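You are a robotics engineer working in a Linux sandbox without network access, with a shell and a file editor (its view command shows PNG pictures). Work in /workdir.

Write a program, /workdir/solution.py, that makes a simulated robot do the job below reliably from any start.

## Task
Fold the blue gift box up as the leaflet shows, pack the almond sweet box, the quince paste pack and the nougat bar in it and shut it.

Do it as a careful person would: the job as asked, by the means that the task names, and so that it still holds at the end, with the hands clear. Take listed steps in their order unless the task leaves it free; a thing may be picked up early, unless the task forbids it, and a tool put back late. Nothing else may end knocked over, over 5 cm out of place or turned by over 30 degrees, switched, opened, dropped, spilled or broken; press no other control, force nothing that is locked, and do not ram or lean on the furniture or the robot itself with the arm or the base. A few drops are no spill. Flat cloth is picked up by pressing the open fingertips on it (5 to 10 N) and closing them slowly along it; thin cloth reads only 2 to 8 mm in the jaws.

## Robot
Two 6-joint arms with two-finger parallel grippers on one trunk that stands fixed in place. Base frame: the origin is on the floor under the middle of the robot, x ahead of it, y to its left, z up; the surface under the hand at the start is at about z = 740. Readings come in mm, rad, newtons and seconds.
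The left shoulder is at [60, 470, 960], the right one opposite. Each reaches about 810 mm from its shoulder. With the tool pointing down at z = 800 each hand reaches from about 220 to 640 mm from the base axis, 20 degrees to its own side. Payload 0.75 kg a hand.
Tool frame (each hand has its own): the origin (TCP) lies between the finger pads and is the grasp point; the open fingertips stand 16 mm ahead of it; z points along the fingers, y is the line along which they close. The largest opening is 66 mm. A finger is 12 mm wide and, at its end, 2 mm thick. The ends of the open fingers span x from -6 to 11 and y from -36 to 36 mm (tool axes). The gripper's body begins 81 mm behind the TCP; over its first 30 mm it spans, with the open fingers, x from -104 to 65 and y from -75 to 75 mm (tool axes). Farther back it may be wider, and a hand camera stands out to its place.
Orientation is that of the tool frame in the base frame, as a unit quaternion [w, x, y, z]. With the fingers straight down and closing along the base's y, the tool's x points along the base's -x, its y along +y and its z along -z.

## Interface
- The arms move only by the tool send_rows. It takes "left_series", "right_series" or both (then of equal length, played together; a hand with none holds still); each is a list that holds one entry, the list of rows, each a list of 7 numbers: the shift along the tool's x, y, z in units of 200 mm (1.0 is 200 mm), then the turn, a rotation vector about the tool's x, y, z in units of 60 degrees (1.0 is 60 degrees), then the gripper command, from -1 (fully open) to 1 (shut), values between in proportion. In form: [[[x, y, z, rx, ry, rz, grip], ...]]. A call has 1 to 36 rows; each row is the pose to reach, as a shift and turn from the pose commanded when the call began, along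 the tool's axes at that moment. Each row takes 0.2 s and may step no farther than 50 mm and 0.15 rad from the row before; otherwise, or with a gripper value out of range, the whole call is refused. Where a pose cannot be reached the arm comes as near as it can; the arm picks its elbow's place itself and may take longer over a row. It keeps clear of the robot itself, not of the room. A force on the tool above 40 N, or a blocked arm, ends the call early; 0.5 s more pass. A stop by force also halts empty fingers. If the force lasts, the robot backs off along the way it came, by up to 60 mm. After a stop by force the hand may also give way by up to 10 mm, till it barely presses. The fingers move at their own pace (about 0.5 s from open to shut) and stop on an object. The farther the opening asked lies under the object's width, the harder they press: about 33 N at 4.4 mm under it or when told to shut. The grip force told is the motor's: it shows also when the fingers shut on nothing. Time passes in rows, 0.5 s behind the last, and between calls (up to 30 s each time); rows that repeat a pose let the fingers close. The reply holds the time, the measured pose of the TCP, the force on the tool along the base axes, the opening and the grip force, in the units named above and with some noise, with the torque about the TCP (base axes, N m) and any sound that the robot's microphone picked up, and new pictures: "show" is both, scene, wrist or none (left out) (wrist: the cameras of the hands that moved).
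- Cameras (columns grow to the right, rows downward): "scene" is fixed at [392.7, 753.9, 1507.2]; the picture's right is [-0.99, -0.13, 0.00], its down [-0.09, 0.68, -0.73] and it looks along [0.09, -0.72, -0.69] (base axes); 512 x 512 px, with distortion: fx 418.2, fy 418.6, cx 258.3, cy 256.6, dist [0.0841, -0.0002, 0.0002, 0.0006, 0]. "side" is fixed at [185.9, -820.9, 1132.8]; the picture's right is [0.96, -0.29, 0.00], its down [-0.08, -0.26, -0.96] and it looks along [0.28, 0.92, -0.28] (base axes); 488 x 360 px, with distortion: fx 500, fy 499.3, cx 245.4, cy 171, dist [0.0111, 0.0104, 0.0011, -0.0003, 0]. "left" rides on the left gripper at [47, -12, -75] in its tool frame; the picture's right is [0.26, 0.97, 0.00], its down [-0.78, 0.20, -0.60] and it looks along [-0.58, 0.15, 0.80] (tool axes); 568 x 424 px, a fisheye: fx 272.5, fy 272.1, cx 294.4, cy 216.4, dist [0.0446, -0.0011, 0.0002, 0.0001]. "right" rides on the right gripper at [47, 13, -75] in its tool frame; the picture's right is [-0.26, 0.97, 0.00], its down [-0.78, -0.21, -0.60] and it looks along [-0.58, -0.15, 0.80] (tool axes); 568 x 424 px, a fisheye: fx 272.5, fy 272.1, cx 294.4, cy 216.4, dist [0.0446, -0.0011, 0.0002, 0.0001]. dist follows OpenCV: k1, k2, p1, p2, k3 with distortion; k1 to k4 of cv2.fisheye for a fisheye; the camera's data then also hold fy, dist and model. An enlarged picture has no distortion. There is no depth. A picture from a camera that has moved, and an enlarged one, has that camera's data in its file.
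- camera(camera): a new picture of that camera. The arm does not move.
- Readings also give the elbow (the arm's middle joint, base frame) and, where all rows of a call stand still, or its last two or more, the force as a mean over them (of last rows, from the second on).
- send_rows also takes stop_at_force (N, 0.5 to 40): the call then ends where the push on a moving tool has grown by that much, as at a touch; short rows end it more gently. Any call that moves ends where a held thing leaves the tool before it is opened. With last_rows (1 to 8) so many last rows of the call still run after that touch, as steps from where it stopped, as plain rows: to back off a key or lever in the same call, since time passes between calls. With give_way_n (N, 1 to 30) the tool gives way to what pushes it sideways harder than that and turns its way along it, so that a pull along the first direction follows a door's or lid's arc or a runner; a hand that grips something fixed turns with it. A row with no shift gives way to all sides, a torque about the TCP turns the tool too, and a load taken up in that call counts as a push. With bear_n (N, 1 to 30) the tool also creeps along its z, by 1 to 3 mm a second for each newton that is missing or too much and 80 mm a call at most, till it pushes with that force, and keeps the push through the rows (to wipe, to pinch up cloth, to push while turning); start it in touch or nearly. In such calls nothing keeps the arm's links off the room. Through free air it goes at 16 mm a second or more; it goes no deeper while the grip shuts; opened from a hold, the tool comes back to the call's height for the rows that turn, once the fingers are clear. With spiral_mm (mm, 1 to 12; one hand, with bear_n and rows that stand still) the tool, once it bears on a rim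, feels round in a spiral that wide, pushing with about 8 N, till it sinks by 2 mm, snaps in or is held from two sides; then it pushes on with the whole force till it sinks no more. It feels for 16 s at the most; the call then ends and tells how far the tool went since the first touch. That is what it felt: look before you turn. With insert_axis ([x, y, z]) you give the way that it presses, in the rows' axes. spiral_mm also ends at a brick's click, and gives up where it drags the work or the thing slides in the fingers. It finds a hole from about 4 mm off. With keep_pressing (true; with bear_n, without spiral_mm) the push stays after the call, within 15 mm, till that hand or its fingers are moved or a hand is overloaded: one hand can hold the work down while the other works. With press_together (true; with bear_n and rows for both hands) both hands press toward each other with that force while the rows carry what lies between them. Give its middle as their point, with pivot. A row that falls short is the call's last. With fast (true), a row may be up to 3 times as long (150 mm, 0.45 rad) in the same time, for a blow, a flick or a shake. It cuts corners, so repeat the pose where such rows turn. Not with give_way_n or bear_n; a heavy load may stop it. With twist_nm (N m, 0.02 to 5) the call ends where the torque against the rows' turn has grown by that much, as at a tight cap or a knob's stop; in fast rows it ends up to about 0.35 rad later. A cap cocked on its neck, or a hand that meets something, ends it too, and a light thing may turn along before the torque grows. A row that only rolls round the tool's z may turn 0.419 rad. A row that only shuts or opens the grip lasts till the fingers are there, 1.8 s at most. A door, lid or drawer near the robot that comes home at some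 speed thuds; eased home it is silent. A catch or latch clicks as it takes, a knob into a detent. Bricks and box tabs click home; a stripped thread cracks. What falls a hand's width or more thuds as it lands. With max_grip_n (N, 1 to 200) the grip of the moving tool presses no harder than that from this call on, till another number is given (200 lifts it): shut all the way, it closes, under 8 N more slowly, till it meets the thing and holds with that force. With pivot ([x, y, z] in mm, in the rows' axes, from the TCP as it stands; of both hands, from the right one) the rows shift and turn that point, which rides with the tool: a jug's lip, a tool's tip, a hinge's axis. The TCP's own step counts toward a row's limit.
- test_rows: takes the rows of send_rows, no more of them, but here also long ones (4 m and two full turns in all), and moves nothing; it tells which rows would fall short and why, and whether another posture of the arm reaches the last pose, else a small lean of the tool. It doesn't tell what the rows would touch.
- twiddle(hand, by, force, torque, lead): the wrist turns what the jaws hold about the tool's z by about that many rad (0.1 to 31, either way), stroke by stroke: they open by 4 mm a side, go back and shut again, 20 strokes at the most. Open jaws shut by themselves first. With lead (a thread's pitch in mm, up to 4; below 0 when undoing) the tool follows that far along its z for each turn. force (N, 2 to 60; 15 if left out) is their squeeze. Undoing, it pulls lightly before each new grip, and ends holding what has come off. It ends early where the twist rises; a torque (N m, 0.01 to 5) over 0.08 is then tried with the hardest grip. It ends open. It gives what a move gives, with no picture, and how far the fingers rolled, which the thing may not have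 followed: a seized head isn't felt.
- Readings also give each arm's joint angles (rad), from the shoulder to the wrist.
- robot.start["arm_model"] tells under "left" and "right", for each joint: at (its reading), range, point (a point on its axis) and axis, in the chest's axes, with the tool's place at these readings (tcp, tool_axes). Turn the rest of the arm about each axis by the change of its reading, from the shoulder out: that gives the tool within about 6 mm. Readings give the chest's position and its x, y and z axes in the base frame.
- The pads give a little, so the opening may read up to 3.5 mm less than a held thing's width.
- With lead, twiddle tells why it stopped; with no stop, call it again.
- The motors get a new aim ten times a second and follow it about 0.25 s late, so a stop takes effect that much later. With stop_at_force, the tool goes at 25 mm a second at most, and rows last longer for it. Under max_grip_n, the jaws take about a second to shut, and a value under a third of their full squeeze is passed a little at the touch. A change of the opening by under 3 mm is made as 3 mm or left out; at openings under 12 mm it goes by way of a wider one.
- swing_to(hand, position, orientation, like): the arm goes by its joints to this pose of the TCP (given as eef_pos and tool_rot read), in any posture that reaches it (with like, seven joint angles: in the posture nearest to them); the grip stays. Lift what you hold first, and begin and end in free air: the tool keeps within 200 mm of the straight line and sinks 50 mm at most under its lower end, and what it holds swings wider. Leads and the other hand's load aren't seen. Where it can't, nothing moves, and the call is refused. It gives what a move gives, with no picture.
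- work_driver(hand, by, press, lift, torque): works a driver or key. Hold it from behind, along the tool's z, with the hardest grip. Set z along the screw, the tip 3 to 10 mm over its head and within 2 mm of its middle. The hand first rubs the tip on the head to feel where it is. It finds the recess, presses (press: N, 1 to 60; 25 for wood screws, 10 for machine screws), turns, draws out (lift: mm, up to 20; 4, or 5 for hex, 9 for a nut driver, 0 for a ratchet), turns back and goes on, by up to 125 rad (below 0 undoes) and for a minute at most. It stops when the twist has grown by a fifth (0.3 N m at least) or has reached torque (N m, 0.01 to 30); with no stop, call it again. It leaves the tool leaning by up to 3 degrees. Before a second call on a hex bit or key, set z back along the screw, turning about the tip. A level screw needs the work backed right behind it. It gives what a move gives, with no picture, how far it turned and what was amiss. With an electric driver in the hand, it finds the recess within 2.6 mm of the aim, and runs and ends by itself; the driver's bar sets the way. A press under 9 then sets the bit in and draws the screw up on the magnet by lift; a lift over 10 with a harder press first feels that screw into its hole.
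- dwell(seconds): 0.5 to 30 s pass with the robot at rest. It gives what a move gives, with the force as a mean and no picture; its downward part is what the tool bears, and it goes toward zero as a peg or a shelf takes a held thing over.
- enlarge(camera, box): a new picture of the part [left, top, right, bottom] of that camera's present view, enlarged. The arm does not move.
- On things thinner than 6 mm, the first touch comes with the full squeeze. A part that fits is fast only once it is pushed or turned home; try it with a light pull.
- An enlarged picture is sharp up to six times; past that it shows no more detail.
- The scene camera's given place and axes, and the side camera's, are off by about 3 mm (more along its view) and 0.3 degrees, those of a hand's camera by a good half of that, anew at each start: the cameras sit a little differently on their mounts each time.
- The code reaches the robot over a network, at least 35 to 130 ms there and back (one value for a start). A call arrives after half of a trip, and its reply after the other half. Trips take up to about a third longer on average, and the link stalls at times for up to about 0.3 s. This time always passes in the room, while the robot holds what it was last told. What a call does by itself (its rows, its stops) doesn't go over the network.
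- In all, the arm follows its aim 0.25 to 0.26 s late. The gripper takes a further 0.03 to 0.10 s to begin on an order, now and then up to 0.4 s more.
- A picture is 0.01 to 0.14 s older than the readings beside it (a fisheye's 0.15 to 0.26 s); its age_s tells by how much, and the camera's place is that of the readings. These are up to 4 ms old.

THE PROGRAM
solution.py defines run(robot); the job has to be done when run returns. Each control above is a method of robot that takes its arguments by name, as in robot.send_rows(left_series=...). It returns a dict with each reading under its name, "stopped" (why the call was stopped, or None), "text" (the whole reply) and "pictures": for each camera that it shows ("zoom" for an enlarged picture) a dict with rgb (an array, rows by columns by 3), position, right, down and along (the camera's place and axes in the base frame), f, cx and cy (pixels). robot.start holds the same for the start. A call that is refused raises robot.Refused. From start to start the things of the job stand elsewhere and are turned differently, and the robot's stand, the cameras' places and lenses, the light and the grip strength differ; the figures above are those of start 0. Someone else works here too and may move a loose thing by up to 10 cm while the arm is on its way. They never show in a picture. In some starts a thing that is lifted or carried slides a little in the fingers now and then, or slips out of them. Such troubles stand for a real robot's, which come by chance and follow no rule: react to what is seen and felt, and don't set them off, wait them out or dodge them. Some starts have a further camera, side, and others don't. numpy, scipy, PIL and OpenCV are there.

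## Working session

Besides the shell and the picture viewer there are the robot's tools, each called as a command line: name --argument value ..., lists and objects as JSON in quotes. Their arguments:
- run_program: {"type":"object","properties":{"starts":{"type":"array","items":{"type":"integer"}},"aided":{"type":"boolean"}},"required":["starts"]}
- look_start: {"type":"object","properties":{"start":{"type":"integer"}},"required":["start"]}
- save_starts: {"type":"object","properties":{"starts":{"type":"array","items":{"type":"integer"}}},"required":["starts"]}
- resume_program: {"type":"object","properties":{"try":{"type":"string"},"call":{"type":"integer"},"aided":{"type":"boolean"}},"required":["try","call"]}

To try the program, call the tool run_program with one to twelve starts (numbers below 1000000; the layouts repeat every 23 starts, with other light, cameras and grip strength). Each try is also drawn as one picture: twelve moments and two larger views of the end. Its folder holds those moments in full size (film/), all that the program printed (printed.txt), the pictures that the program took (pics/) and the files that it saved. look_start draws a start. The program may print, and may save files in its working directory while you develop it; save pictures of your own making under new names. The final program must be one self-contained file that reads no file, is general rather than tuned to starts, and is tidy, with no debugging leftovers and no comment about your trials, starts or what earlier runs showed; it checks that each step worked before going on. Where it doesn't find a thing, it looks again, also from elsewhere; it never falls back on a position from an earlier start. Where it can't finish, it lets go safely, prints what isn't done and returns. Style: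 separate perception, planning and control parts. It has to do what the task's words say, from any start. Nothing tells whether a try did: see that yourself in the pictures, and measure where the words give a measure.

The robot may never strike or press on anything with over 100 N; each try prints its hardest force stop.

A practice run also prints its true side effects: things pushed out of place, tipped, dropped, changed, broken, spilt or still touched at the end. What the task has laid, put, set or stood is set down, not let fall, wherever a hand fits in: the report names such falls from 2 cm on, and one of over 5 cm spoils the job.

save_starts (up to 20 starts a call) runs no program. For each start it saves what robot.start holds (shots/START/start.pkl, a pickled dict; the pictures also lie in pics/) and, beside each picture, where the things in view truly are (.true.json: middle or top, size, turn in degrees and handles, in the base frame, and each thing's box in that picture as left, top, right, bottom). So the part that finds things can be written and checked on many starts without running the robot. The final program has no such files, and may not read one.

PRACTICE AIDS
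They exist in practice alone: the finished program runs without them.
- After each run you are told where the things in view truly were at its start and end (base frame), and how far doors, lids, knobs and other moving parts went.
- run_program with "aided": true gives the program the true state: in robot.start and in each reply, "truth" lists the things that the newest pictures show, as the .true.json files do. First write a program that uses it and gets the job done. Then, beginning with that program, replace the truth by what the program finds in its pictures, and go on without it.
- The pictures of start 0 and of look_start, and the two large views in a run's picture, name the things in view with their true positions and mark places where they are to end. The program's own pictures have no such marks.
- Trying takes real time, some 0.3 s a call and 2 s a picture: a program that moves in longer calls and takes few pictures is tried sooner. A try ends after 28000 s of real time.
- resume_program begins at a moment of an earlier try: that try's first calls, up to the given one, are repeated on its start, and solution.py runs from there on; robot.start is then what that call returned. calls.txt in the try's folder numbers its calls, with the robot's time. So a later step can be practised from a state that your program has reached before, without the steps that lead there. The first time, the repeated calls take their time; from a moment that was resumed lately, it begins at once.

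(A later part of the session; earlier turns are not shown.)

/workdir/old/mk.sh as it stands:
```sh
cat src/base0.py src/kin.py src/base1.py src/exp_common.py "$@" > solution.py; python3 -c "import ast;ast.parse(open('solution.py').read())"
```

```bash
cd /workdir && ls && wc -l src/*.py x/f1.py && cat mk.sh && cat x/f1.py
```

```text
__pycache__
dry.sh
mk.sh
old
pics
runs
shots
solution.py
src
start0
tools
view
x
  294 src/arm.py
  130 src/dev.py
  192 src/geo.py
   13 src/item.py
  411 src/job.py
  350 src/plan.py
  189 src/see.py
  178 src/track.py
  185 src/work.py
    8 x/f1.py
 1950 total
#!/bin/sh
# mk.sh experiment.py [state.pkl]
cd /workdir; cat src/geo.py src/see.py src/track.py src/item.py src/arm.py src/plan.py src/work.py src/job.py src/dev.py > solution.py
if [ -n "$2" ]; then echo "STATE='$(base64 -w0 $2)'" >> solution.py; python3 -c "import pickle,sys;print('resume call',pickle.load(open('$2','rb'))[0])"; else echo "STATE=None" >> solution.py; fi
cat $1 >> solution.py; python3 -m py_compile solution.py
def find(j,name):
    arm=j.right
    j.fly(arm,for_hand('right',viewing(rolled(0,0,0),[450,210,760],320)),gap=66); record(j,'far',[arm.look()])
    return true_item(j,name)[0]
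def closer(j,name,place): record(j,'close',[j.right.look()],name=name)
def in_hand(j,name): record(j,'hand',[j.right.look()],name=name)
Steps.find=find; Steps.closer=closer; Steps.in_hand=in_hand
def experiment(j): stages(j)
```

```bash
cd /workdir && cat src/job.py
```

```text
# ---------------------------------------------------------------- control: the single steps
SETTING_TIME = 10.0  # for which a crease is held overbent, so that it keeps more of the bend


class Steps(Hands):
    """Each step notes the angles that it is going to leave as soon as it is at the panel."""

    def survey(self):
        """Finds the blank, and calibrates both hands on it. Returns whether all views agree."""
        views = []
        for arm in (self.left, self.right):
            self.park(arm.other)
            found = 0
            for index in range(len(SURVEY[arm.name])):
                self.fly(arm, survey_view(arm.name, index, self.box))
                picture = arm.look()
                seen, weight, share = fit_blank(picture, spot_blank(picture)[0])
                if share > 0.6:
                    views.append((picture, seen, weight))
                    found += 1
                    if len(views) == 1:
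                        self.box = levelled(picture.pose @ seen)
            if found < 4:
                return False
        self.park(self.right)
        self.box, misfits = calibrate({"left": self.left, "right": self.right}, views)
        note("views", len(views), np.array(misfits), self.box[:2, 3], yaw_of(self.box))
        return np.sort(misfits)[-2] < 7

    def pry(self, name):
        """Lifts a flat panel's edge: one fingertip stands on the crease, the other presses on the
        cut edge, and the hand tilts."""
        arm, wide = self.left, min(FULL_GAP, PRYING[name][1] + 5)

        def pose(angle, gap):
            return self.box @ prying(name, wide, angle, gap)

        self.approach(arm, raised(pose(-2.3, wide), 60), raised(pose(-2.3, wide), 8), wide)
        self.angles[name] = 21
        arm.settle()
        push = arm.bear(pose(-2.3, wide), 25)
        arm.move(pose(-2.3, wide - 4.5), gap=0, push=-push * EZ, stay=6, max_grip_n=9)
        gap = arm.gap
        for start, stop, step, more in ((-2.3, 15, 4, 2), (15, 53, 6, 4), (53, 22, 6, -2)):
            arm.move([pose(a, gap) for a in sweep(start, stop, step=step)], push=-(push + more) * EZ)
        arm.move([pose(22, FULL_GAP)] * 2, gap=FULL_GAP, push=[-push / 2 * EZ, -3 * EZ], max_grip_n=200)
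        self.lift_off(arm)

    def raise_front(self):
        arm, at = self.right, self.box @ crease("front", {}, 30)

        def through(force, *keys):
            way = sweep(*keys)
            arm.move([at @ lifting(*key, flip=-1) for key in way], step=9, gap=way[:, 3],
                     push=[at[:3, :3] @ turn(-EY, a)[:3, :3] @ [0, 0, force] for a in way[:, 1]])

        self.hold_down(self.left, pressing([38, 0, CARD], 25, 0, 90))
        start = at @ lifting(70, 4, 38, flip=-1)
        self.approach(arm, raised(start, 10), start, FULL_GAP)
        self.angles.update({"front": 90, "left front ear": -40, "right front ear": -40})
        arm.settle()
        through(0, (70, 4, 38, 66), (51, 5, 38, 66))
        through(2, (51, 5, 38, 66), (48, 45, 42, 66), (48, 100, 42, 40), (48, 136, 45, 26))
        through(9, (48, 136, 45, 26), (48, 152, 45, 26))
        self.link.wait(1.5 * SETTING_TIME)
        through(0, (48, 148, 45, 26), (50, 75, 42, 40), (90, 70, 42, 40))
        self.park(arm)

    def take_lid(self):
        """Slips a finger under the tuck flap, and on under the lid."""
        arm, gap = self.left, 56
        at = self.box @ crease("tuck", {}, 0)
        self.approach(arm, raised(at @ lifting(66, 4, 50, gap), 10), at @ lifting(66, 4, 50, gap), gap)
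        arm.settle()
        arm.move(at @ lifting(42, 5, 50, gap), step=5)
        arm.move(self.box @ under_tuck(15, 22, gap), step=8)
        arm.move([self.box @ under_tuck(tuck, 76, gap) for tuck in (15, 0)], step=8)
        arm.move([self.box @ lid_grip(12, 25) @ frame(pos=[0, 1.5 - g / 2, 0]) for g in (42, 28, 14, 3)],
                 gap=[42, 28, 14, 0], stay=3)
        if not 1 < arm.gap < 6:
            raise Mishap("the jaws have not shut on the lid")

    def raise_back(self):
        """Stands the back wall up by the lid."""
        arm, out = self.left, self.box[:3, 0]

        def through(*keys):
            """Keys are (back wall's angle, lid's slope, pull along the lid, push across the wall, push down)."""
            way = sweep(*keys)
            arm.move([self.box @ lid_grip(b, s) for b, s in way[:, :2]], step=10,
                     push=[pull * (cd(s) * out + sd(s) * EZ) + push * (cd(b) * EZ - sd(b) * out) - down * EZ
                           for b, s, pull, push, down in way])

        keys = [(12, 25, 0, 0, 0), (35, 35, 3, 1.5, 0), (55, 35, 3, 2, 0), (60, 22, 2, 2, 0), (88, 42, 0, 2.5, 5),
                (102, 56, 0, 1.5, 8)]
        self.hold_down(self.right, pressing([10, 25, CARD], 28, 145, 0))
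        back, slope = self.angles["back"], self.angles["back"] + self.angles["lid"]
        if slope < 20 and back < 20:
            self.take_lid()
        else:
            self.approach(arm, self.box @ lid_grip(back, slope, 185), self.box @ lid_grip(back, slope), 50)
            arm.jaws(0, rows=4)
            keys = [(back, slope, 0, 0, 0)] + [key for key in keys if key[0] > min(back, 100)]
        self.angles.update({"back": 90, "lid": -28, "tuck": 11, "left back ear": -40, "right back ear": -40})
        through(*keys)
        self.let_go()
        through(keys[-1], (112, 68, 0, 0.5, 8), (135, 90, 0, 0, 6))
        through((135, 90, 0, 0, 6), (150, 103, 0, 0, 18))
        self.link.wait(1.5 * SETTING_TIME)
        through((150, 103, 0, 0, 4), (125, 97, 0, 0, 1), (88, 62, 0, 0, 1))
        arm.jaws(30)
        arm.move(self.box @ lid_grip(88, 62, 185), step=20)

    def hold_for(self, side):
        """The right hand holds the box while the left one builds that side."""
        if side == "right":
            self.hold_down(self.right, pressing([-10, 64, CARD], 38, 92, 25))
        else:
            self.hold_front(self.right, 25, 12)

    def fold_ear(self, side, wall, to=148):
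        arm, name, wall_angle = self.left, f"{side} {wall} ear", np.clip(self.angles[wall], 80, 88)

        def pose(angle):
            return self.box @ behind_ear(side, wall, wall_angle, angle)[0]

        self.hold_for(side)
        stops = (-62, 10, 45, 90, to)
        self.approach(arm, drawn_back(pose(stops[0]), 100), pose(stops[0]), behind_ear(side, wall, 90, stops[0])[1])
        self.angles[name] = 88
        for way in (sweep(a, b, step=10) for a, b in zip(stops, stops[1:])):
            arm.move([pose(a) for a in way], gap=[behind_ear(side, wall, 90, a)[1] for a in way], step=9)
        self.link.wait(SETTING_TIME)
        aside = frame(pos=SIDE[side] * 20 * self.box[:3, 1]) @ pose(105)
        arm.move([pose(a) for a in sweep(to, 105, step=15)] + [aside], step=15)
        self.lift_off(arm, 60)

    def expect_flap(self, side, outer, rim, inner):
        self.angles.update({f"{side} outer": outer, f"{side} rim": rim, f"{side} inner": inner})

    def lift_flap(self, side):
        """Bends the outer wall up from under the inner one, so that the flap stays off the table."""
        arm = self.left

        def through(*keys, step=7, speed=12):
            way = sweep(*keys, step=step)
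            arm.move([self.box @ under_flap(side, *key) for key in way], gap=way[:, 5], step=speed)

        self.hold_for(side)
        start = [self.box @ astride(side, x, z, 45, 66) for x, z in ((142, 15), (138, 4), (113, 4))]
        self.approach(arm, start[0], start[1], FULL_GAP)
        self.expect_flap(side, 40, 5, 26)
        arm.settle()
        arm.move(start[2], step=6)
        through((0, 0, 15, 20, 45, 66), (30, 8, 28, 20, 45, 66))
        through((30, 8, 28, 20, 45, 66), (60, 15, 35, 22, 40, 66), (90, 22, 42, 24, 30, 50))
        through((90, 22, 42, 24, 30, 50), (35, 5, 25, 22, 45, 66), (25, 0, 10, -15, 45, 66), step=12, speed=20)

    def crease_rim(self, side):
        """Pushes the flap upright by the corner between rim and inner wall, and presses the rim down.

        Without this, the inner wall's crease takes nearly the whole turn and the tabs stay too high.
        """
        arm = self.left

        def pose(*key):
            return self.box @ butting(side, *key)

        self.hold_for(side)
        self.approach(arm, pose(100, 42, 60), pose(75, 38, 60), 0)
        self.expect_flap(side, 52, 48, 26)
        arm.move([pose(*key) for key in sweep((75, 38, 60), (48, 46, 60), (30, 60, 58), (10, 68.5, 56))], step=10)
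        arm.settle()
        keys = [(1.2, 70.8, 50), (-0.5, 70.8, 42), (-2.3, 70.2, 32), (-4, 68.2, 18), (-4.5, 65, 0)]
        arm.move([pose(*key) for key in keys], step=3,
                 push=[force * pose(*key)[:3, 2] for key, force in zip(keys, (4, 10, 15, 17, 17))])
        self.link.wait(SETTING_TIME / 2)
        arm.move([arm.goal, pose(0, 75, 0), pose(25, 85, 10), pose(70, 90, 30)], step=15)

    def roll_flap(self, side):
        """One finger stands the outer wall up, the other turns the inner wall down into the box.

        The jaws close low and without pressing down, lest the tabs jam on the floor. Then they slide
        down the wall in a light pinch, which draws the tabs into their slots.
        """
        arm = self.left

        def through(*keys, step):
            way = sweep(*keys, step=step)
            arm.move([self.box @ astride(side, *key) for key in way], gap=way[:, 3], step=10)

        self.hold_for(side)
        self.fly(arm, self.box @ astride(side, 100, 25, 65, 66), gap=FULL_GAP)
        self.expect_flap(side, 90, 85, 95)
        through((100, 25, 65, 66), (58, 37, 65, 66), (16, 43, 65, 66), (4, 50, 40, 58), (2.5, 55, 15, 54),
                (2.5, 53, 0, 50), step=6)
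        through((2.5, 53, 0, 50), (2.5, 54, 0, 24), (2.5, 44, 0, 22), (2.5, 38, 0, 24), (2.5, 17, 0, 35), step=4)
        through((2.5, 17, 0, 35), (3.5, 18, -3, 24), (4.5, 20, -5, 14), step=4)
        arm.move(self.box @ astride(side, 2.5, 20, -2, 10), gap=0, stay=5, max_grip_n=9)
        note("   pinch", arm.gap)
        arm.move([self.box @ astride(side, 2.5, z, -2, 10) for z in (17, 10)], push=[-12 * EZ, -16 * EZ], step=3, stay=1)
        note("   down", apply(inv(self.box) @ arm.pose, TIP * EZ), arm.force)
        arm.move([self.box @ astride(side, x, z, 0, 26) for x, z in [(10, 14)] * 3 + [(10, 78), (45, 120)]], gap=26,
                 max_grip_n=200)

    def press_rim(self, side):
        """Presses the tabs home."""
        arm = self.left
        over, on = (self.box @ butting(side, -3.5, z, -8, 180) for z in (78, 65))
        self.hold_for(side)
        self.fly(arm, over, gap=0)
        arm.settle(1)
        arm.bear(on, 26)
        arm.move([on, raised(over, 6)])

    def start_wing(self, arm):
        """Bends a wing part of the way in the jaws: a mere push would only swing the lid."""
        lid, name = self.angles["lid"], f"{arm.name} wing"
        now = (lid, self.angles[name])
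        self.take(arm, wing_grip(arm.name, *now), gap=60)
        self.angles.update({"lid": -22, name: 52})
        arm.move([self.box @ wing_grip(arm.name, *key) for key in sweep(now, (-18, now[1] + 15), (-16, 96))])
        self.link.wait(SETTING_TIME / 2)
        arm.move([self.box @ wing_grip(arm.name, *key) for key in sweep((-16, 96), (-22, 52))])
        self.release(arm, 55)

    def fold_wing(self, arm, to):
        """One finger turns the wing forwards while the other goes behind the lid; they pinch it."""
        lid, name, pinch = self.angles["lid"], f"{arm.name} wing", 4.5 + 42 * sd(to)

        def through(*keys, step=7):
            way = sweep(*keys, step=step)
            arm.move([self.box @ behind_wing(arm.name, *key) for key in way], gap=way[:, 4], step=12)

        start = (lid - 3, min(self.angles[name] - 28, 50), 36, 0, 60)
        pose = self.box @ behind_wing(arm.name, *start)
        self.approach(arm, drawn_back(pose, 40), pose, 50)
        self.angles[name] = 88
        through(start, (lid, 60, 35, 0, 66), (lid, 90, 34, 0, 66))
        through((lid, 90, 34, 0, 66), (lid, 125, 38, 0, 50))
        through((lid, 125, 38, 0, 50), (lid + 2, 145, 42, 0, 34), (lid + 4, to, 42, 0, pinch))
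        self.link.wait(SETTING_TIME)
        through((lid + 4, to, 42, 0, pinch), (lid + 4, 125, 44, 0, 60), (lid + 2, 90, 44, 0, 66),
                (lid + 2, 60, 52, 0, 66), step=14)
        arm.move(drawn_back(arm.goal, 50))

    def fold_tuck(self):
        arm, now = self.left, (self.angles["lid"], self.angles["tuck"])
        self.hold_front(self.right)
        self.take(arm, tuck_grip(*now), gap=FULL_GAP)
        self.angles.update(lid=-22, tuck=48)
        arm.move([self.box @ tuck_grip(*key) for key in sweep(now, (-22, 104))])
        arm.move([self.box @ tuck_grip(*key) for key in sweep((-22, 104), (-22, 52), step=10)])
        self.release(arm, 60)

    def shut_lid(self):
        """Pinches the corner between lid and tuck, leads the tuck in, and presses the lid down.

        The right hand stands behind the box, which would otherwise slide away from the push on the tuck.
        """
        arm = self.left

        def through(pose, *keys):
            way = sweep(*keys, step=5)
            arm.move([self.box @ pose(*key[:-1]) for key in way], gap=way[:, -2], step=10,
                     push=[key[-1] * self.box[:3, :3] @ [sd(key[0]), 0, -cd(key[0])] for key in way])

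        self.make_room(arm)
        lid, tuck = self.angles["lid"], self.angles["tuck"]
        start = (lid - 4, tuck - 14, -10, 60, 0)
        pose = self.box @ on_tuck(*start[:-1])
        self.approach(arm, raised(pose, 30), pose, 60)
        through(on_tuck, start, (lid + 14, 68, -10, 60, 2))
        through(on_tuck, (lid + 14, 68, -10, 60, 2), (20, 90, -8, 60, 3))
        self.angles.update(lid=90, tuck=90)
        aside = self.box @ frame(pos=[0, -110, 20]) @ behind_box(25)
        self.fly(self.right, aside, gap=0)
        self.right.move([self.box @ behind_box(clear) for clear in (20, 1)], step=20)
        self.right.settle(1)
        through(on_tuck, (20, 90, -8, 60, 3), (32, 112, -2, 54, 5))
        through(on_tuck, (32, 112, -2, 54, 5), (45, 113, 11, 43, 4))
        through(on_lid, (45, 11, 43, 4), (56, 22, 43, 3))
        through(on_lid, (56, 22, 43, 3), (67, 31, 43, 3))
        through(on_lid, (67, 31, 43, 3), (69, 22, 66, 0))
        through(on_lid, (69, 22, 66, 0), (93, 12, 66, 0))
        arm.move(arm.goal, push=-6 * EZ)
        self.right.move([self.box @ behind_box(25), aside])
        self.link.wait(SETTING_TIME)
        arm.move(raised(arm.goal, 50))
        self.park(self.right)

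    def pack(self, name):
        arm, size = self.right, ITEMS[name].size
        self.make_room(arm)
        place = self.find(name)
        grip = picking(arm.chain, place, size)
        self.fly(arm, raised(grip, 50), gap=size[1] + 18)
        self.closer(name, place)
        arm.move(grip)
        arm.settle()
        arm.jaws(0, rows=7, max_grip_n=6.5)
        arm.move(raised(grip, 60), carrying=True)
        goal = self.box @ in_box(name) @ item_grip(size)
        self.fly(arm, raised(goal, 100), then=[raised(goal, 72)], carrying=True)
        arm.settle(1)
        self.in_hand(name)
        arm.move(raised(goal, 20), step=15, carrying=True)
        arm.settle(1)
        arm.move(goal, step=7, stay=1)
        arm.jaws(size[1] + 5, max_grip_n=200)
        arm.move([drawn_back(goal, 25), raised(drawn_back(goal, 25), 70)], step=15)
        self.contents[name] = in_box(name)
        self.park(arm)


# ---------------------------------------------------------------- the job
TRIES = 4


class Job(Steps):
    def attempt(self, what, station, step, done):
        """Does a step at a station, and looks; again if it is not done."""
        for _ in range(TRIES):
            if done():
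                return
            try:
                self.bring(station)
                step()
            except Mishap as mishap:
                print(f"Trying to {what}: {mishap}")
                self.withdraw()
            self.look()
        if not done():
            raise Trouble(f"could not {what}")

    def bend(self, name, least, station, step):
        self.attempt(f"fold the panel '{name}'", station, step, lambda: self.angles[name] > least)

    def find_blank(self):
        if not any(self.survey() for _ in range(TRIES)):
            raise Trouble("the flat box is not to be seen")
        self.look()

    def lift_edges(self):
        for name, station in (("left inner", "flaps"), ("right inner", "flaps"), ("front", "ends"), ("tuck", "ends")):
            self.bend(name, 11, station, lambda: self.pry(name))

    def raise_walls(self):
        self.bend("front", 76, "ends", self.raise_front)
        self.bend("back", 76, "back", self.raise_back)

    def build_side(self, side):
        outer, rim, inner = (f"{side} {part}" for part in ("outer", "rim", "inner"))

        def curl():
            return self.angles[rim] + self.angles[inner]

        for wall in ("back", "front"):
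            self.bend(f"{side} {wall} ear", 70, side, lambda: self.fold_ear(side, wall))
        self.bend(outer, 25, side, lambda: self.lift_flap(side))
        self.attempt(f"crease the {side} wall's rim", side, lambda: self.crease_rim(side), lambda: curl() > 50)
        clicks = self.link.clicks
        self.attempt(f"roll the {side} inner wall in", side, lambda: self.roll_flap(side),
                     lambda: self.angles[outer] > 78 and curl() > 155)
        self.press_rim(side)
        self.attempt(f"press the {side} tabs home", side, lambda: self.press_rim(side),
                     lambda: self.link.clicks > clicks)
        built = dict.fromkeys((outer, rim, inner, f"{side} front ear", f"{side} back ear"), 90.0)
        self.locked.update(built)
        self.angles.update(built)
        self.seen.update(built)

    def pack_items(self):
        for name in ITEMS:
            self.attempt(f"pack the {name}", "packing", lambda: self.pack(name), lambda: name in self.contents)

    def fold_lid_flaps(self):
        def right_wing():
            self.hold_front(self.left)
            if self.angles["right wing"] < 35:
                self.start_wing(self.right)
            self.fold_wing(self.right, 161 if self.seen["right wing"] < 65 else 166)
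            self.park(self.right)

        def start_left_wing():
            self.hold_front(self.right)
            self.start_wing(self.left)

        def left_wing():
            self.hold_front(self.right)
            self.fold_wing(self.left, 161 if self.seen["left wing"] < 65 else 166)

        self.bend("right wing", 78, "lid", right_wing)
        self.bend("left wing", 35, "lid", start_left_wing)
        self.bend("tuck", 35, "lid", self.fold_tuck)
        self.bend("left wing", 78, "lid", left_wing)

    def shut(self):
        self.bend("lid", 84, "lid", self.shut_lid)

    def stages(self):
        return [("find the flat box", self.find_blank),
                ("lift the edges of its flaps", self.lift_edges),
                ("raise its front and back walls", self.raise_walls),
                ("build its right side", lambda: self.build_side("right")),
                ("build its left side", lambda: self.build_side("left")),
                ("pack the sweets", self.pack_items),
                ("fold the lid's wings and tuck flap", self.fold_lid_flaps),
                ("shut the lid", self.shut)]
```

```bash
cd /workdir && cat src/plan.py
```

```text
# ---------------------------------------------------------------- planning
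# Hand poses are worked out in the box frame for the left hand, and mirrored for the right.
MIRROR = np.diag([1.0, -1.0, 1.0, 1.0])


def for_hand(hand, pose):
    return pose if hand == "left" else MIRROR @ pose @ MIRROR


def tool_at(tip, z, y, across=0.0):
    """The pose with the fingers' ends at tip, or the point that far along the tool's y from them."""
    axes = aim(z, y)
    return frame(axes, np.asarray(tip, float) - axes @ [0, across, TIP])


def touching(spot, z, y):
    """The pose of shut fingers whose lowest corner is at spot."""
    axes = aim(z, y)
    corner = [TIP_MIDDLE - 6 * np.clip(5 * axes[2, 0], -1, 1), -1.5 * np.clip(5 * axes[2, 1], -1, 1), TIP]
    return frame(axes, np.asarray(spot, float) - axes @ corner)


def leaning(out, back=0.0):
    """The way the fingers point when the hand leans outwards, and towards the lid."""
    return unit([-np.tan(np.radians(back)), -np.tan(np.radians(out)), -1])


def rolled(out, back, roll):
    """Tool axes for a leaning hand; roll 0 closes across the box, its camera on the near side."""
    return aim(leaning(out, back), [-sd(roll), cd(roll), 0])


def viewing(axes, target, distance):
    """The pose with these tool axes from which the camera sees target clear of the fingers."""
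    return frame(axes, np.asarray(target, float) - axes @ (distance * unit([-0.36, 0.1, 0.93]) + [47, -12, -75]))


def parked(hand):
    return for_hand(hand, frame(rolled(0, 0, 0), [300, 400, 1040]))


# (lean outwards, lean away from the robot, roll, distance) of the views that calibrate a hand.
SURVEY = {"left": [(0, 0, 0, 300), (35, 0, 0, 210), (30, 20, -50, 220), (0, -25, -90, 210),
                   (0, -20, 20, 220), (40, 0, 90, 230), (10, -10, 110, 200)],
          "right": [(30, 0, 0, 260), (45, 0, 10, 210), (40, 10, -50, 230), (15, -20, -90, 210),
                    (30, -25, 20, 220), (45, 0, 90, 230), (30, -15, 95, 210)]}


def survey_view(hand, index, box):
    y = np.clip(box[1, 3] + 20, 140, 220) if hand == "left" else -np.clip(box[1, 3] - 80, 20, 110)
    *axes, distance = SURVEY[hand][index]
    return for_hand(hand, viewing(rolled(*axes), [380, y, TABLE_Z], distance))


def box_views(chain, other, box, angles):
    """Poses from which the left hand sees the whole box, clear of the other hand at its pose."""
    points = box_points(box, angles)
    middle = (points.min(0) + points.max(0)) / 2
    distance = 150 + 0.72 * np.linalg.norm(points - middle, axis=1).max()
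    for out, back, roll in ((0, 0, 0), (38, 0, 0), (5, 10, -75), (25, -15, 60)):
        options = [viewing(rolled(out + more, back + away, roll), middle, distance)
                   for away in (0, 10, 20, -12) for more in (0, 10, 20)]
        yield max(options, key=lambda pose: min(ease(chain, pose), room(pose, other) / 4, 10))


# Where the box has to stand for each part of the work, as (x, y, yaw), after the places on the way there.
STATIONS = {"flaps": [(345, 265, 0)],
            "ends": [(345, 265, 30), (380, 160, 90)],
            "back": [(385, 105, 90)],
            "right": [(368, 218, 158)],
            "left": [(410, 225, 150), (425, 215, 90), (410, 190, 30), (400, 135, -14)],
            "packing": [(335, 110, 50)],
            "lid": [(336, 104, -12)]}
# Points over the part of the table where the board with the sweets stands.
BOARD_SIDE = np.array([(x, y, TABLE_Z + 35) for x in range(280, 640, 30) for y in range(-400, 30, 30)])


def way_to(station, box):
    *via, goal = STATIONS[station]
    yaw = wrap(yaw_of(box) - 70) + 70
    return [on_table(*place) for place in via if (yaw - place[2]) * (place[2] - goal[2]) > 0] + [on_table(*goal)]


def crease(name, angles, along):
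    """A frame on a panel's crease: x the way the unfolded panel lies, z its parent's inner side."""
    parent, point, axis, _ = PANELS[name]
    return fold(angles)[parent] @ frame(np.column_stack([np.cross(EZ, axis), -axis, EZ]), point + along * np.abs(axis))


# For the panels that are pried up: the place along the crease, the panel's length, and which finger is outside.
PRYING = {"left inner": (0, 62, 1), "right inner": (0, 62, -1), "front": (30, 62.8, -1), "tuck": (0, 56.4, 1)}


def prying(name, wide, angle, gap):
    """Jaws that were opened so wide across a panel, tilted about the inner finger's end."""
    along, length, flip = PRYING[name]
    foot = np.array([length + 4.5 - wide, 0, CARD / 2])
    upright = tool_at(foot, -EZ, flip * EX, -flip * gap / 2) @ frame(pos=[-TIP_MIDDLE, 0, 0])
    return crease(name, {}, along) @ turn(-EY, angle, foot) @ upright


def lifting(radius, angle, lean, gap=FULL_GAP, flip=1):
    """In a crease frame: the outer finger's end under the panel, which stands at that angle."""
    tip = radius * np.array([cd(angle), 0, sd(angle)]) + CARD / 2 * np.array([sd(angle), 0, -cd(angle)])
    pose = tool_at(tip, [-sd(lean), 0, -cd(lean)], flip * np.array([cd(lean), 0, -sd(lean)]), flip * gap / 2)
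    return pose @ frame(pos=[6 * np.clip(5 * pose[2, 0], -1, 1) - TIP_MIDDLE, 0, 0])


def raised(pose, by):
    return frame(pos=by * EZ) @ pose


def drawn_back(pose, by):
    return pose @ frame(pos=-by * EZ)


def pressing(spot, lean, towards, roll):
    """Shut fingers on spot, the hand leaning towards one azimuth and its camera at another."""
    z = -np.array([sd(lean) * cd(towards), sd(lean) * sd(towards), cd(lean)])
    return touching(spot, z, np.cross(z, [cd(roll), sd(roll), 0]))


def dragging(chain, spot):
    """Shut fingers on a spot of the table, leaning towards their shoulder the more the farther it is."""
    x, y, _ = chain.points[0] - spot
    azimuth = np.degrees(np.arctan2(y, x))
    return pressing(spot, np.interp(np.hypot(x, y), [330, 480, 730], [0, 8, 46]), azimuth, azimuth)


def drag_spots(chains, way):
    """Where the left and the right fingertips stand on the flat blank to slide it along a way."""
    def merit(spots):
        poses = [[dragging(chain, spot) for chain, spot in zip(chains, apply(place, spots))]
                 for place in way[::4] + way[-1:]]
        return min(min(*map(ease, chains, pair), room(*pair) / 4) for pair in poses)

    return max((np.array([(*left, CARD), (*right, CARD)]) for left in ((112, 74), (170, 90))
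                for right in ((-46, -73), (-5, -110), (35, -135))), key=merit)


def place_from(spots, points):
    """The blank's place when two spots of it are at these points."""
    (x0, y0, _), (x1, y1, _) = spots[0] - spots[1], points[0] - points[1]
    turned = turn(EZ, np.degrees(np.arctan2(y1, x1) - np.arctan2(y0, x0)))
    return levelled(frame(pos=np.mean(points, 0) - apply(turned, spots.mean(0))) @ turned)


def gripping(name, angles, spot, along, flip=1):
    """The jaws on both faces of a panel: their ends at spot of the blank, pointing along it."""
    pose = tool_at([*spot, CARD / 2], [*along, 0], flip * EZ) @ frame(pos=[-TIP_MIDDLE, 0, 0])
    return fold(angles)[name] @ pose


def lid_grip(back, slope, depth=90):
    return gripping("lid", {"back": back, "lid": slope - back}, (120 + depth, 0), (-1, 0), -1)


def under_tuck(tuck, depth, gap):
    """Open jaws, the lower finger so far under the tuck flap of the slightly lifted lid."""
    grip = gripping("tuck", {"back": 12, "lid": 13, "tuck": tuck}, (286.4 - depth, 0), (-1, 0), -1)
    return grip @ frame(pos=[0, 1.5 - gap / 2, 0])


def sweep(*keys, step=7):
    """Values from the first tuple through the others, none changing by more than step."""
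    keys = np.array(keys, float).reshape(len(keys), -1)
    parts = [np.linspace(a, b, int(np.abs(b - a).max() / step) + 2)[1:] for a, b in zip(keys, keys[1:])]
    return np.squeeze(np.vstack(parts), axis=1) if keys.shape[1] == 1 else np.vstack(parts)


# Balls (x, y, z, radius in the tool frame) that cover a hand with its jaws at any opening.
HAND_BALLS = np.array([(2, y, 6, 14) for y in (-30, -10, 10, 30)] + [(0, y, -40, 34) for y in (-34, 0, 34)]
                      + [(0, y, -84, 28) for y in (-58, -20, 20, 58)] + [(46, 0, -84, 28), (-98, 0, -112, 40)]
                      + [(0, 0, z, 40) for z in (-130, -170, -210)], float)


def room(pose, other):
    """The distance between two hands."""
    a, b, radii = apply(pose, HAND_BALLS[:, :3]), apply(other, HAND_BALLS[:, :3]), HAND_BALLS[:, 3]
    return (np.linalg.norm(a[:, None] - b, axis=2) - radii[:, None] - radii).min()


def box_points(box, angles):
    """Points along the edges of all panels."""
    folded = fold(angles)
    return np.vstack([apply(box @ folded[name], [[*p, 0] for p, _ in edge_points(outline, 16)])
                      for name, (_, _, _, outline) in PANELS.items()])


def headroom(pose, obstacles, margin=18):
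    """The least height of the TCP, over that place and with those axes, at which the hand is clear."""
    balls, radii = apply(pose, HAND_BALLS[:, :3]), HAND_BALLS[:, 3:] + margin
    spare = radii ** 2 - ((balls[:, None, :2] - obstacles[:, :2]) ** 2).sum(2)
    tops = np.where(spare > 0, obstacles[:, 2] + np.sqrt(np.abs(spare)), TABLE_Z + radii)
    return pose[2, 3] + (tops - balls[:, 2:]).max()


def arched(way, obstacles):
    """The way, raised where it has to be, so that it rises once and comes down once."""
    need = np.array([max(pose[2, 3], headroom(pose, obstacles)) for pose in way])
    need = np.maximum(need, np.maximum(np.r_[need[1:], 0], np.r_[0, need[:-1]]) - 15)
    heights = np.minimum(np.maximum.accumulate(need), np.maximum.accumulate(need[::-1])[::-1])
    return [raised(pose, height - pose[2, 3]) for pose, height in zip(way, heights)]


def at_side(side, pose):
    """In the box frame: a pose that is given in a side wall's crease frame."""
    return for_hand(side, crease("left outer", {}, -5) @ pose)


def astride(side, x, z, lean, gap):
    """Open jaws across a side wall, the outer finger's end at (x, z) of its crease frame.

    On the left side the wrist's range asks for the hand turned half round. It then has to lean
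    away from the lid as it comes upright.
    """
    pose = tool_at([x, 0, z], [-sd(lean), 0, -cd(lean)], [-cd(lean), 0, sd(lean)], -gap / 2)
    if side == "left":
        tilt = np.interp(lean, [15, 50], [22, 0])
        pose = frame(pos=-0.55 * tilt * EY) @ pose @ turn(EZ, 180) @ turn(EY, -tilt, TIP * EZ)
    return at_side(side, pose @ frame(pos=[-TIP_MIDDLE, 0, 0]))


def under_flap(side, outer, rim, inner, depth, lean, gap):
    """The outer finger's end under the inner wall, so far from its edge."""
    folded = fold({"left outer": outer, "left rim": rim, "left inner": inner})["left inner"]
    x, _, z = apply(inv(crease("left outer", {}, 0)) @ folded, [0, 220 - depth, 0])
    return astride(side, x, z, lean, gap)


# For each ear, keys of: its angle, the place of the touch (out from the crease, height on the wall),
# the hand's lean (outwards, towards the front), its roll and its opening. A high touch would tip
# the wall inwards until the ear jams on the card below. The back ears differ in the way the hand
# rolls to clear the lid, for the sake of the wrist's range.
BACK_EAR = [(-62, 60, 5, 50, -3, 0, 66), (-54, 50, 5, 51, -3, 0, 66), (-40, 46, 5, 51, -4, 0, 66), (0, 46, 5, 48, -8, 0, 66), (30, 44, 9, 41, -2, 0, 46)]
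FRONT_EAR = [(-62, 50, 5, 45, 10, 0, 60), (-40, 45, 5, 45, 10, 0, 56), (0, 46, 5, 45, 10, 0, 40),
             (30, 44, 8, 42, 5, 0, 34), (60, 41, 16, 42, 2, 0, 28), (85, 40, 19, 42, 0, 0, 22),
             (105, 40, 18, 45, -5, 0, 0), (150, 40, 18, 48, -12, 0, 0)]
EAR_PUSH = {"right front": FRONT_EAR, "left front": FRONT_EAR,
            "right back": BACK_EAR + [(60, 40, 17, 42, 5, 0, 30), (85, 39, 21, 42, 15, 0, 20),
                                      (105, 38, 20, 38, 26, 20, 0), (150, 39, 18, 30, 25, 90, 0)],
            "left back": BACK_EAR + [(60, 40, 17, 42, 5, -5, 30), (85, 39, 21, 43, 15, -25, 16),
                                     (105, 38, 20, 44, 21, -45, 0), (150, 39, 18, 44, 24, -55, 0)]}


def behind_ear(side, wall, wall_angle, angle):
    """The pose and opening with one fingertip low on the outer face of an ear at that angle."""
    name, end, keys = f"left {wall} ear", 1 if wall == "back" else -1, np.array(EAR_PUSH[f"{side} {wall}"])
    radius, height, out, forward, roll, gap = (np.interp(angle, keys[:, 0], column) for column in keys.T[1:])
    ear, z = fold({wall: wall_angle, name: angle})[name], leaning(out, -forward)
    axes = aim(z, np.cross(z, EY)) @ rot_of(np.radians(roll) * EZ)
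    towards = ear[:3, 2] @ axes - np.interp(angle, [20, 70], [1, 0]) * axes[2]
    corner = [TIP_MIDDLE + np.clip(18 * towards[0], -6, 6), end * np.sign(axes[0, 1]) * gap / 2, TIP]
    return for_hand(side, frame(axes, apply(ear, [end * (56.5 + height), 85 + radius, 0]) - axes @ corner)), gap


def butting(side, x, z, lean, roll=None):
    """Shut fingers with the middle of their flat ends at (x, z) of a side wall's crease frame,
    the ends lying across the crease."""
    roll = np.interp(lean, [20, 60], [-20, 0]) if roll is None else roll
    pose = tool_at([x, 0, z], [-sd(lean), 0, -cd(lean)], -EY) @ turn(EZ, roll)
    return at_side(side, pose @ frame(pos=[-TIP_MIDDLE, 0, 0]))


def front_grip(hand, v=-22):
    """The jaws on the front wall from above, the hand leaning to its own side."""
    return for_hand(hand, tool_at([-56.5, v, 43], leaning(33), -EX) @ frame(pos=[-TIP_MIDDLE, 0, 0]))


def side_grip():
    """The jaws on the finished right wall, from above."""
    return for_hand("right", tool_at([-5, 85, 30], -EZ, -EY) @ frame(pos=[-TIP_MIDDLE, 0, 0]))


def tuck_grip(lid, tuck):
    """The jaws on the left corner of the tuck flap."""
    inwards = -np.array([cd(55), sd(55)])
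    return gripping("tuck", {"back": 89, "lid": lid, "tuck": tuck}, (262.4, 49) + 16 * inwards, inwards)


def wing_grip(hand, lid, angle, rise=46):
    folded = {"back": 89, "lid": lid, "left wing": angle}
    return for_hand(hand, gripping("left wing", folded, (178, 100), (-sd(rise), -cd(rise)), -1))


def behind_wing(hand, lid, angle, radius, behind, gap, rise=26):
    """The front fingertip on the outer face of that hand's wing; the hand stands out to the side,
    so many degrees behind the lid's plane and risen along it."""
    folded = fold({"back": 89, "lid": lid, "left wing": angle})
    z = -folded["lid"][:3, :3] @ [sd(rise), cd(rise) * cd(behind), -cd(rise) * sd(behind)]
    y = -folded["lid"][:3, :3] @ [0, sd(behind), cd(behind)]
    pose = tool_at(apply(folded["left wing"], [186, 77.5 + radius, 0]), z, y, -gap / 2)
    return for_hand(hand, pose @ frame(pos=[-TIP_MIDDLE, 0, 0]))


def over_lid(spot, finger, lean, gap):
    """Open jaws over the lid's front edge, leaning to the front: the rear (1) or the front (-1)
    fingertip at spot."""
    pose = tool_at(spot, [sd(lean), 0, -cd(lean)], EX, finger * gap / 2)
    return pose @ turn(EY, np.interp(lean, [-8, 12], [-22, 0]), TIP * EZ) @ frame(pos=[-TIP_MIDDLE, 0, 0])


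def on_tuck(lid, tuck, lean, gap):
    return over_lid(apply(fold({"back": 89, "lid": lid, "tuck": tuck})["tuck"], [266, -12, 0]), -1, lean, gap)


def on_lid(lid, lean, gap):
    return over_lid(apply(fold({"back": 89, "lid": lid})["lid"], [194, -12, 0]), 1, lean, gap)


def behind_box(clear):
    """The right hand's shut fingers behind the back wall."""
    return tool_at([62 + clear, -22, 40], leaning(-50, 41), -EY) @ frame(pos=[-TIP_MIDDLE, 0, 0])


def item_grip(size):
    """The jaws on the long sides of an item, in its frame (under its middle, x along it)."""
    return tool_at([8, 0, size[2] - 11], [sd(24), 0, -cd(24)], EY) @ frame(pos=[-TIP_MIDDLE, 0, 0])


def ease(chain, pose):
    """How far an arm at this pose is from its limits, from a straight wrist and from its stand (degrees)."""
    q = chain.posture(pose)
    if not chain.reaches(pose, q):
        return -90
    limits = np.degrees(np.minimum(q - chain.range[:, 0], chain.range[:, 1] - q))
    stand = (apply(pose, HAND_BALLS[:, :3])[:, 0] - HAND_BALLS[:, 3]).min() - 170
    return min(*limits, np.degrees(q[4]) - 14, stand / 2)


def picking(chain, place, size):
    """The hand's pose for an item: from one end or the other, tilted sideways as little as will do."""
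    def merit(option):
        return min(ease(chain, option[1]), ease(chain, raised(option[1], 60)), 7) - abs(option[0]) / 4

    return max(((tilt, place @ turn(EZ, end) @ turn(EX, tilt, [0, 0, size[2] - 10]) @ item_grip(size))
                for end in (0, 180) for tilt in (0, 5, -5, 10, -10, 15, -15, 22, -22)), key=merit)[1]


# Where each item lies across the box, and how far over the floor it is released.
PACKED = {"almond sweet box": (-41, 1.5), "quince paste pack": (43.5, 1.5), "nougat bar": (2.5, 5)}


def in_box(name):
    """Where an item is released. Near a side wall it is tilted, so that the fingers clear the wall."""
    (_, width, _), v, height = ITEMS[name].size, *PACKED[name]
    tilt = np.sign(v) * np.interp(abs(v) + width / 2, [50, 66], [0, 16])
    return frame(pos=[1, v, CARD + height]) @ turn(EX, tilt, [0, -np.sign(v) * width / 2, 0])
```

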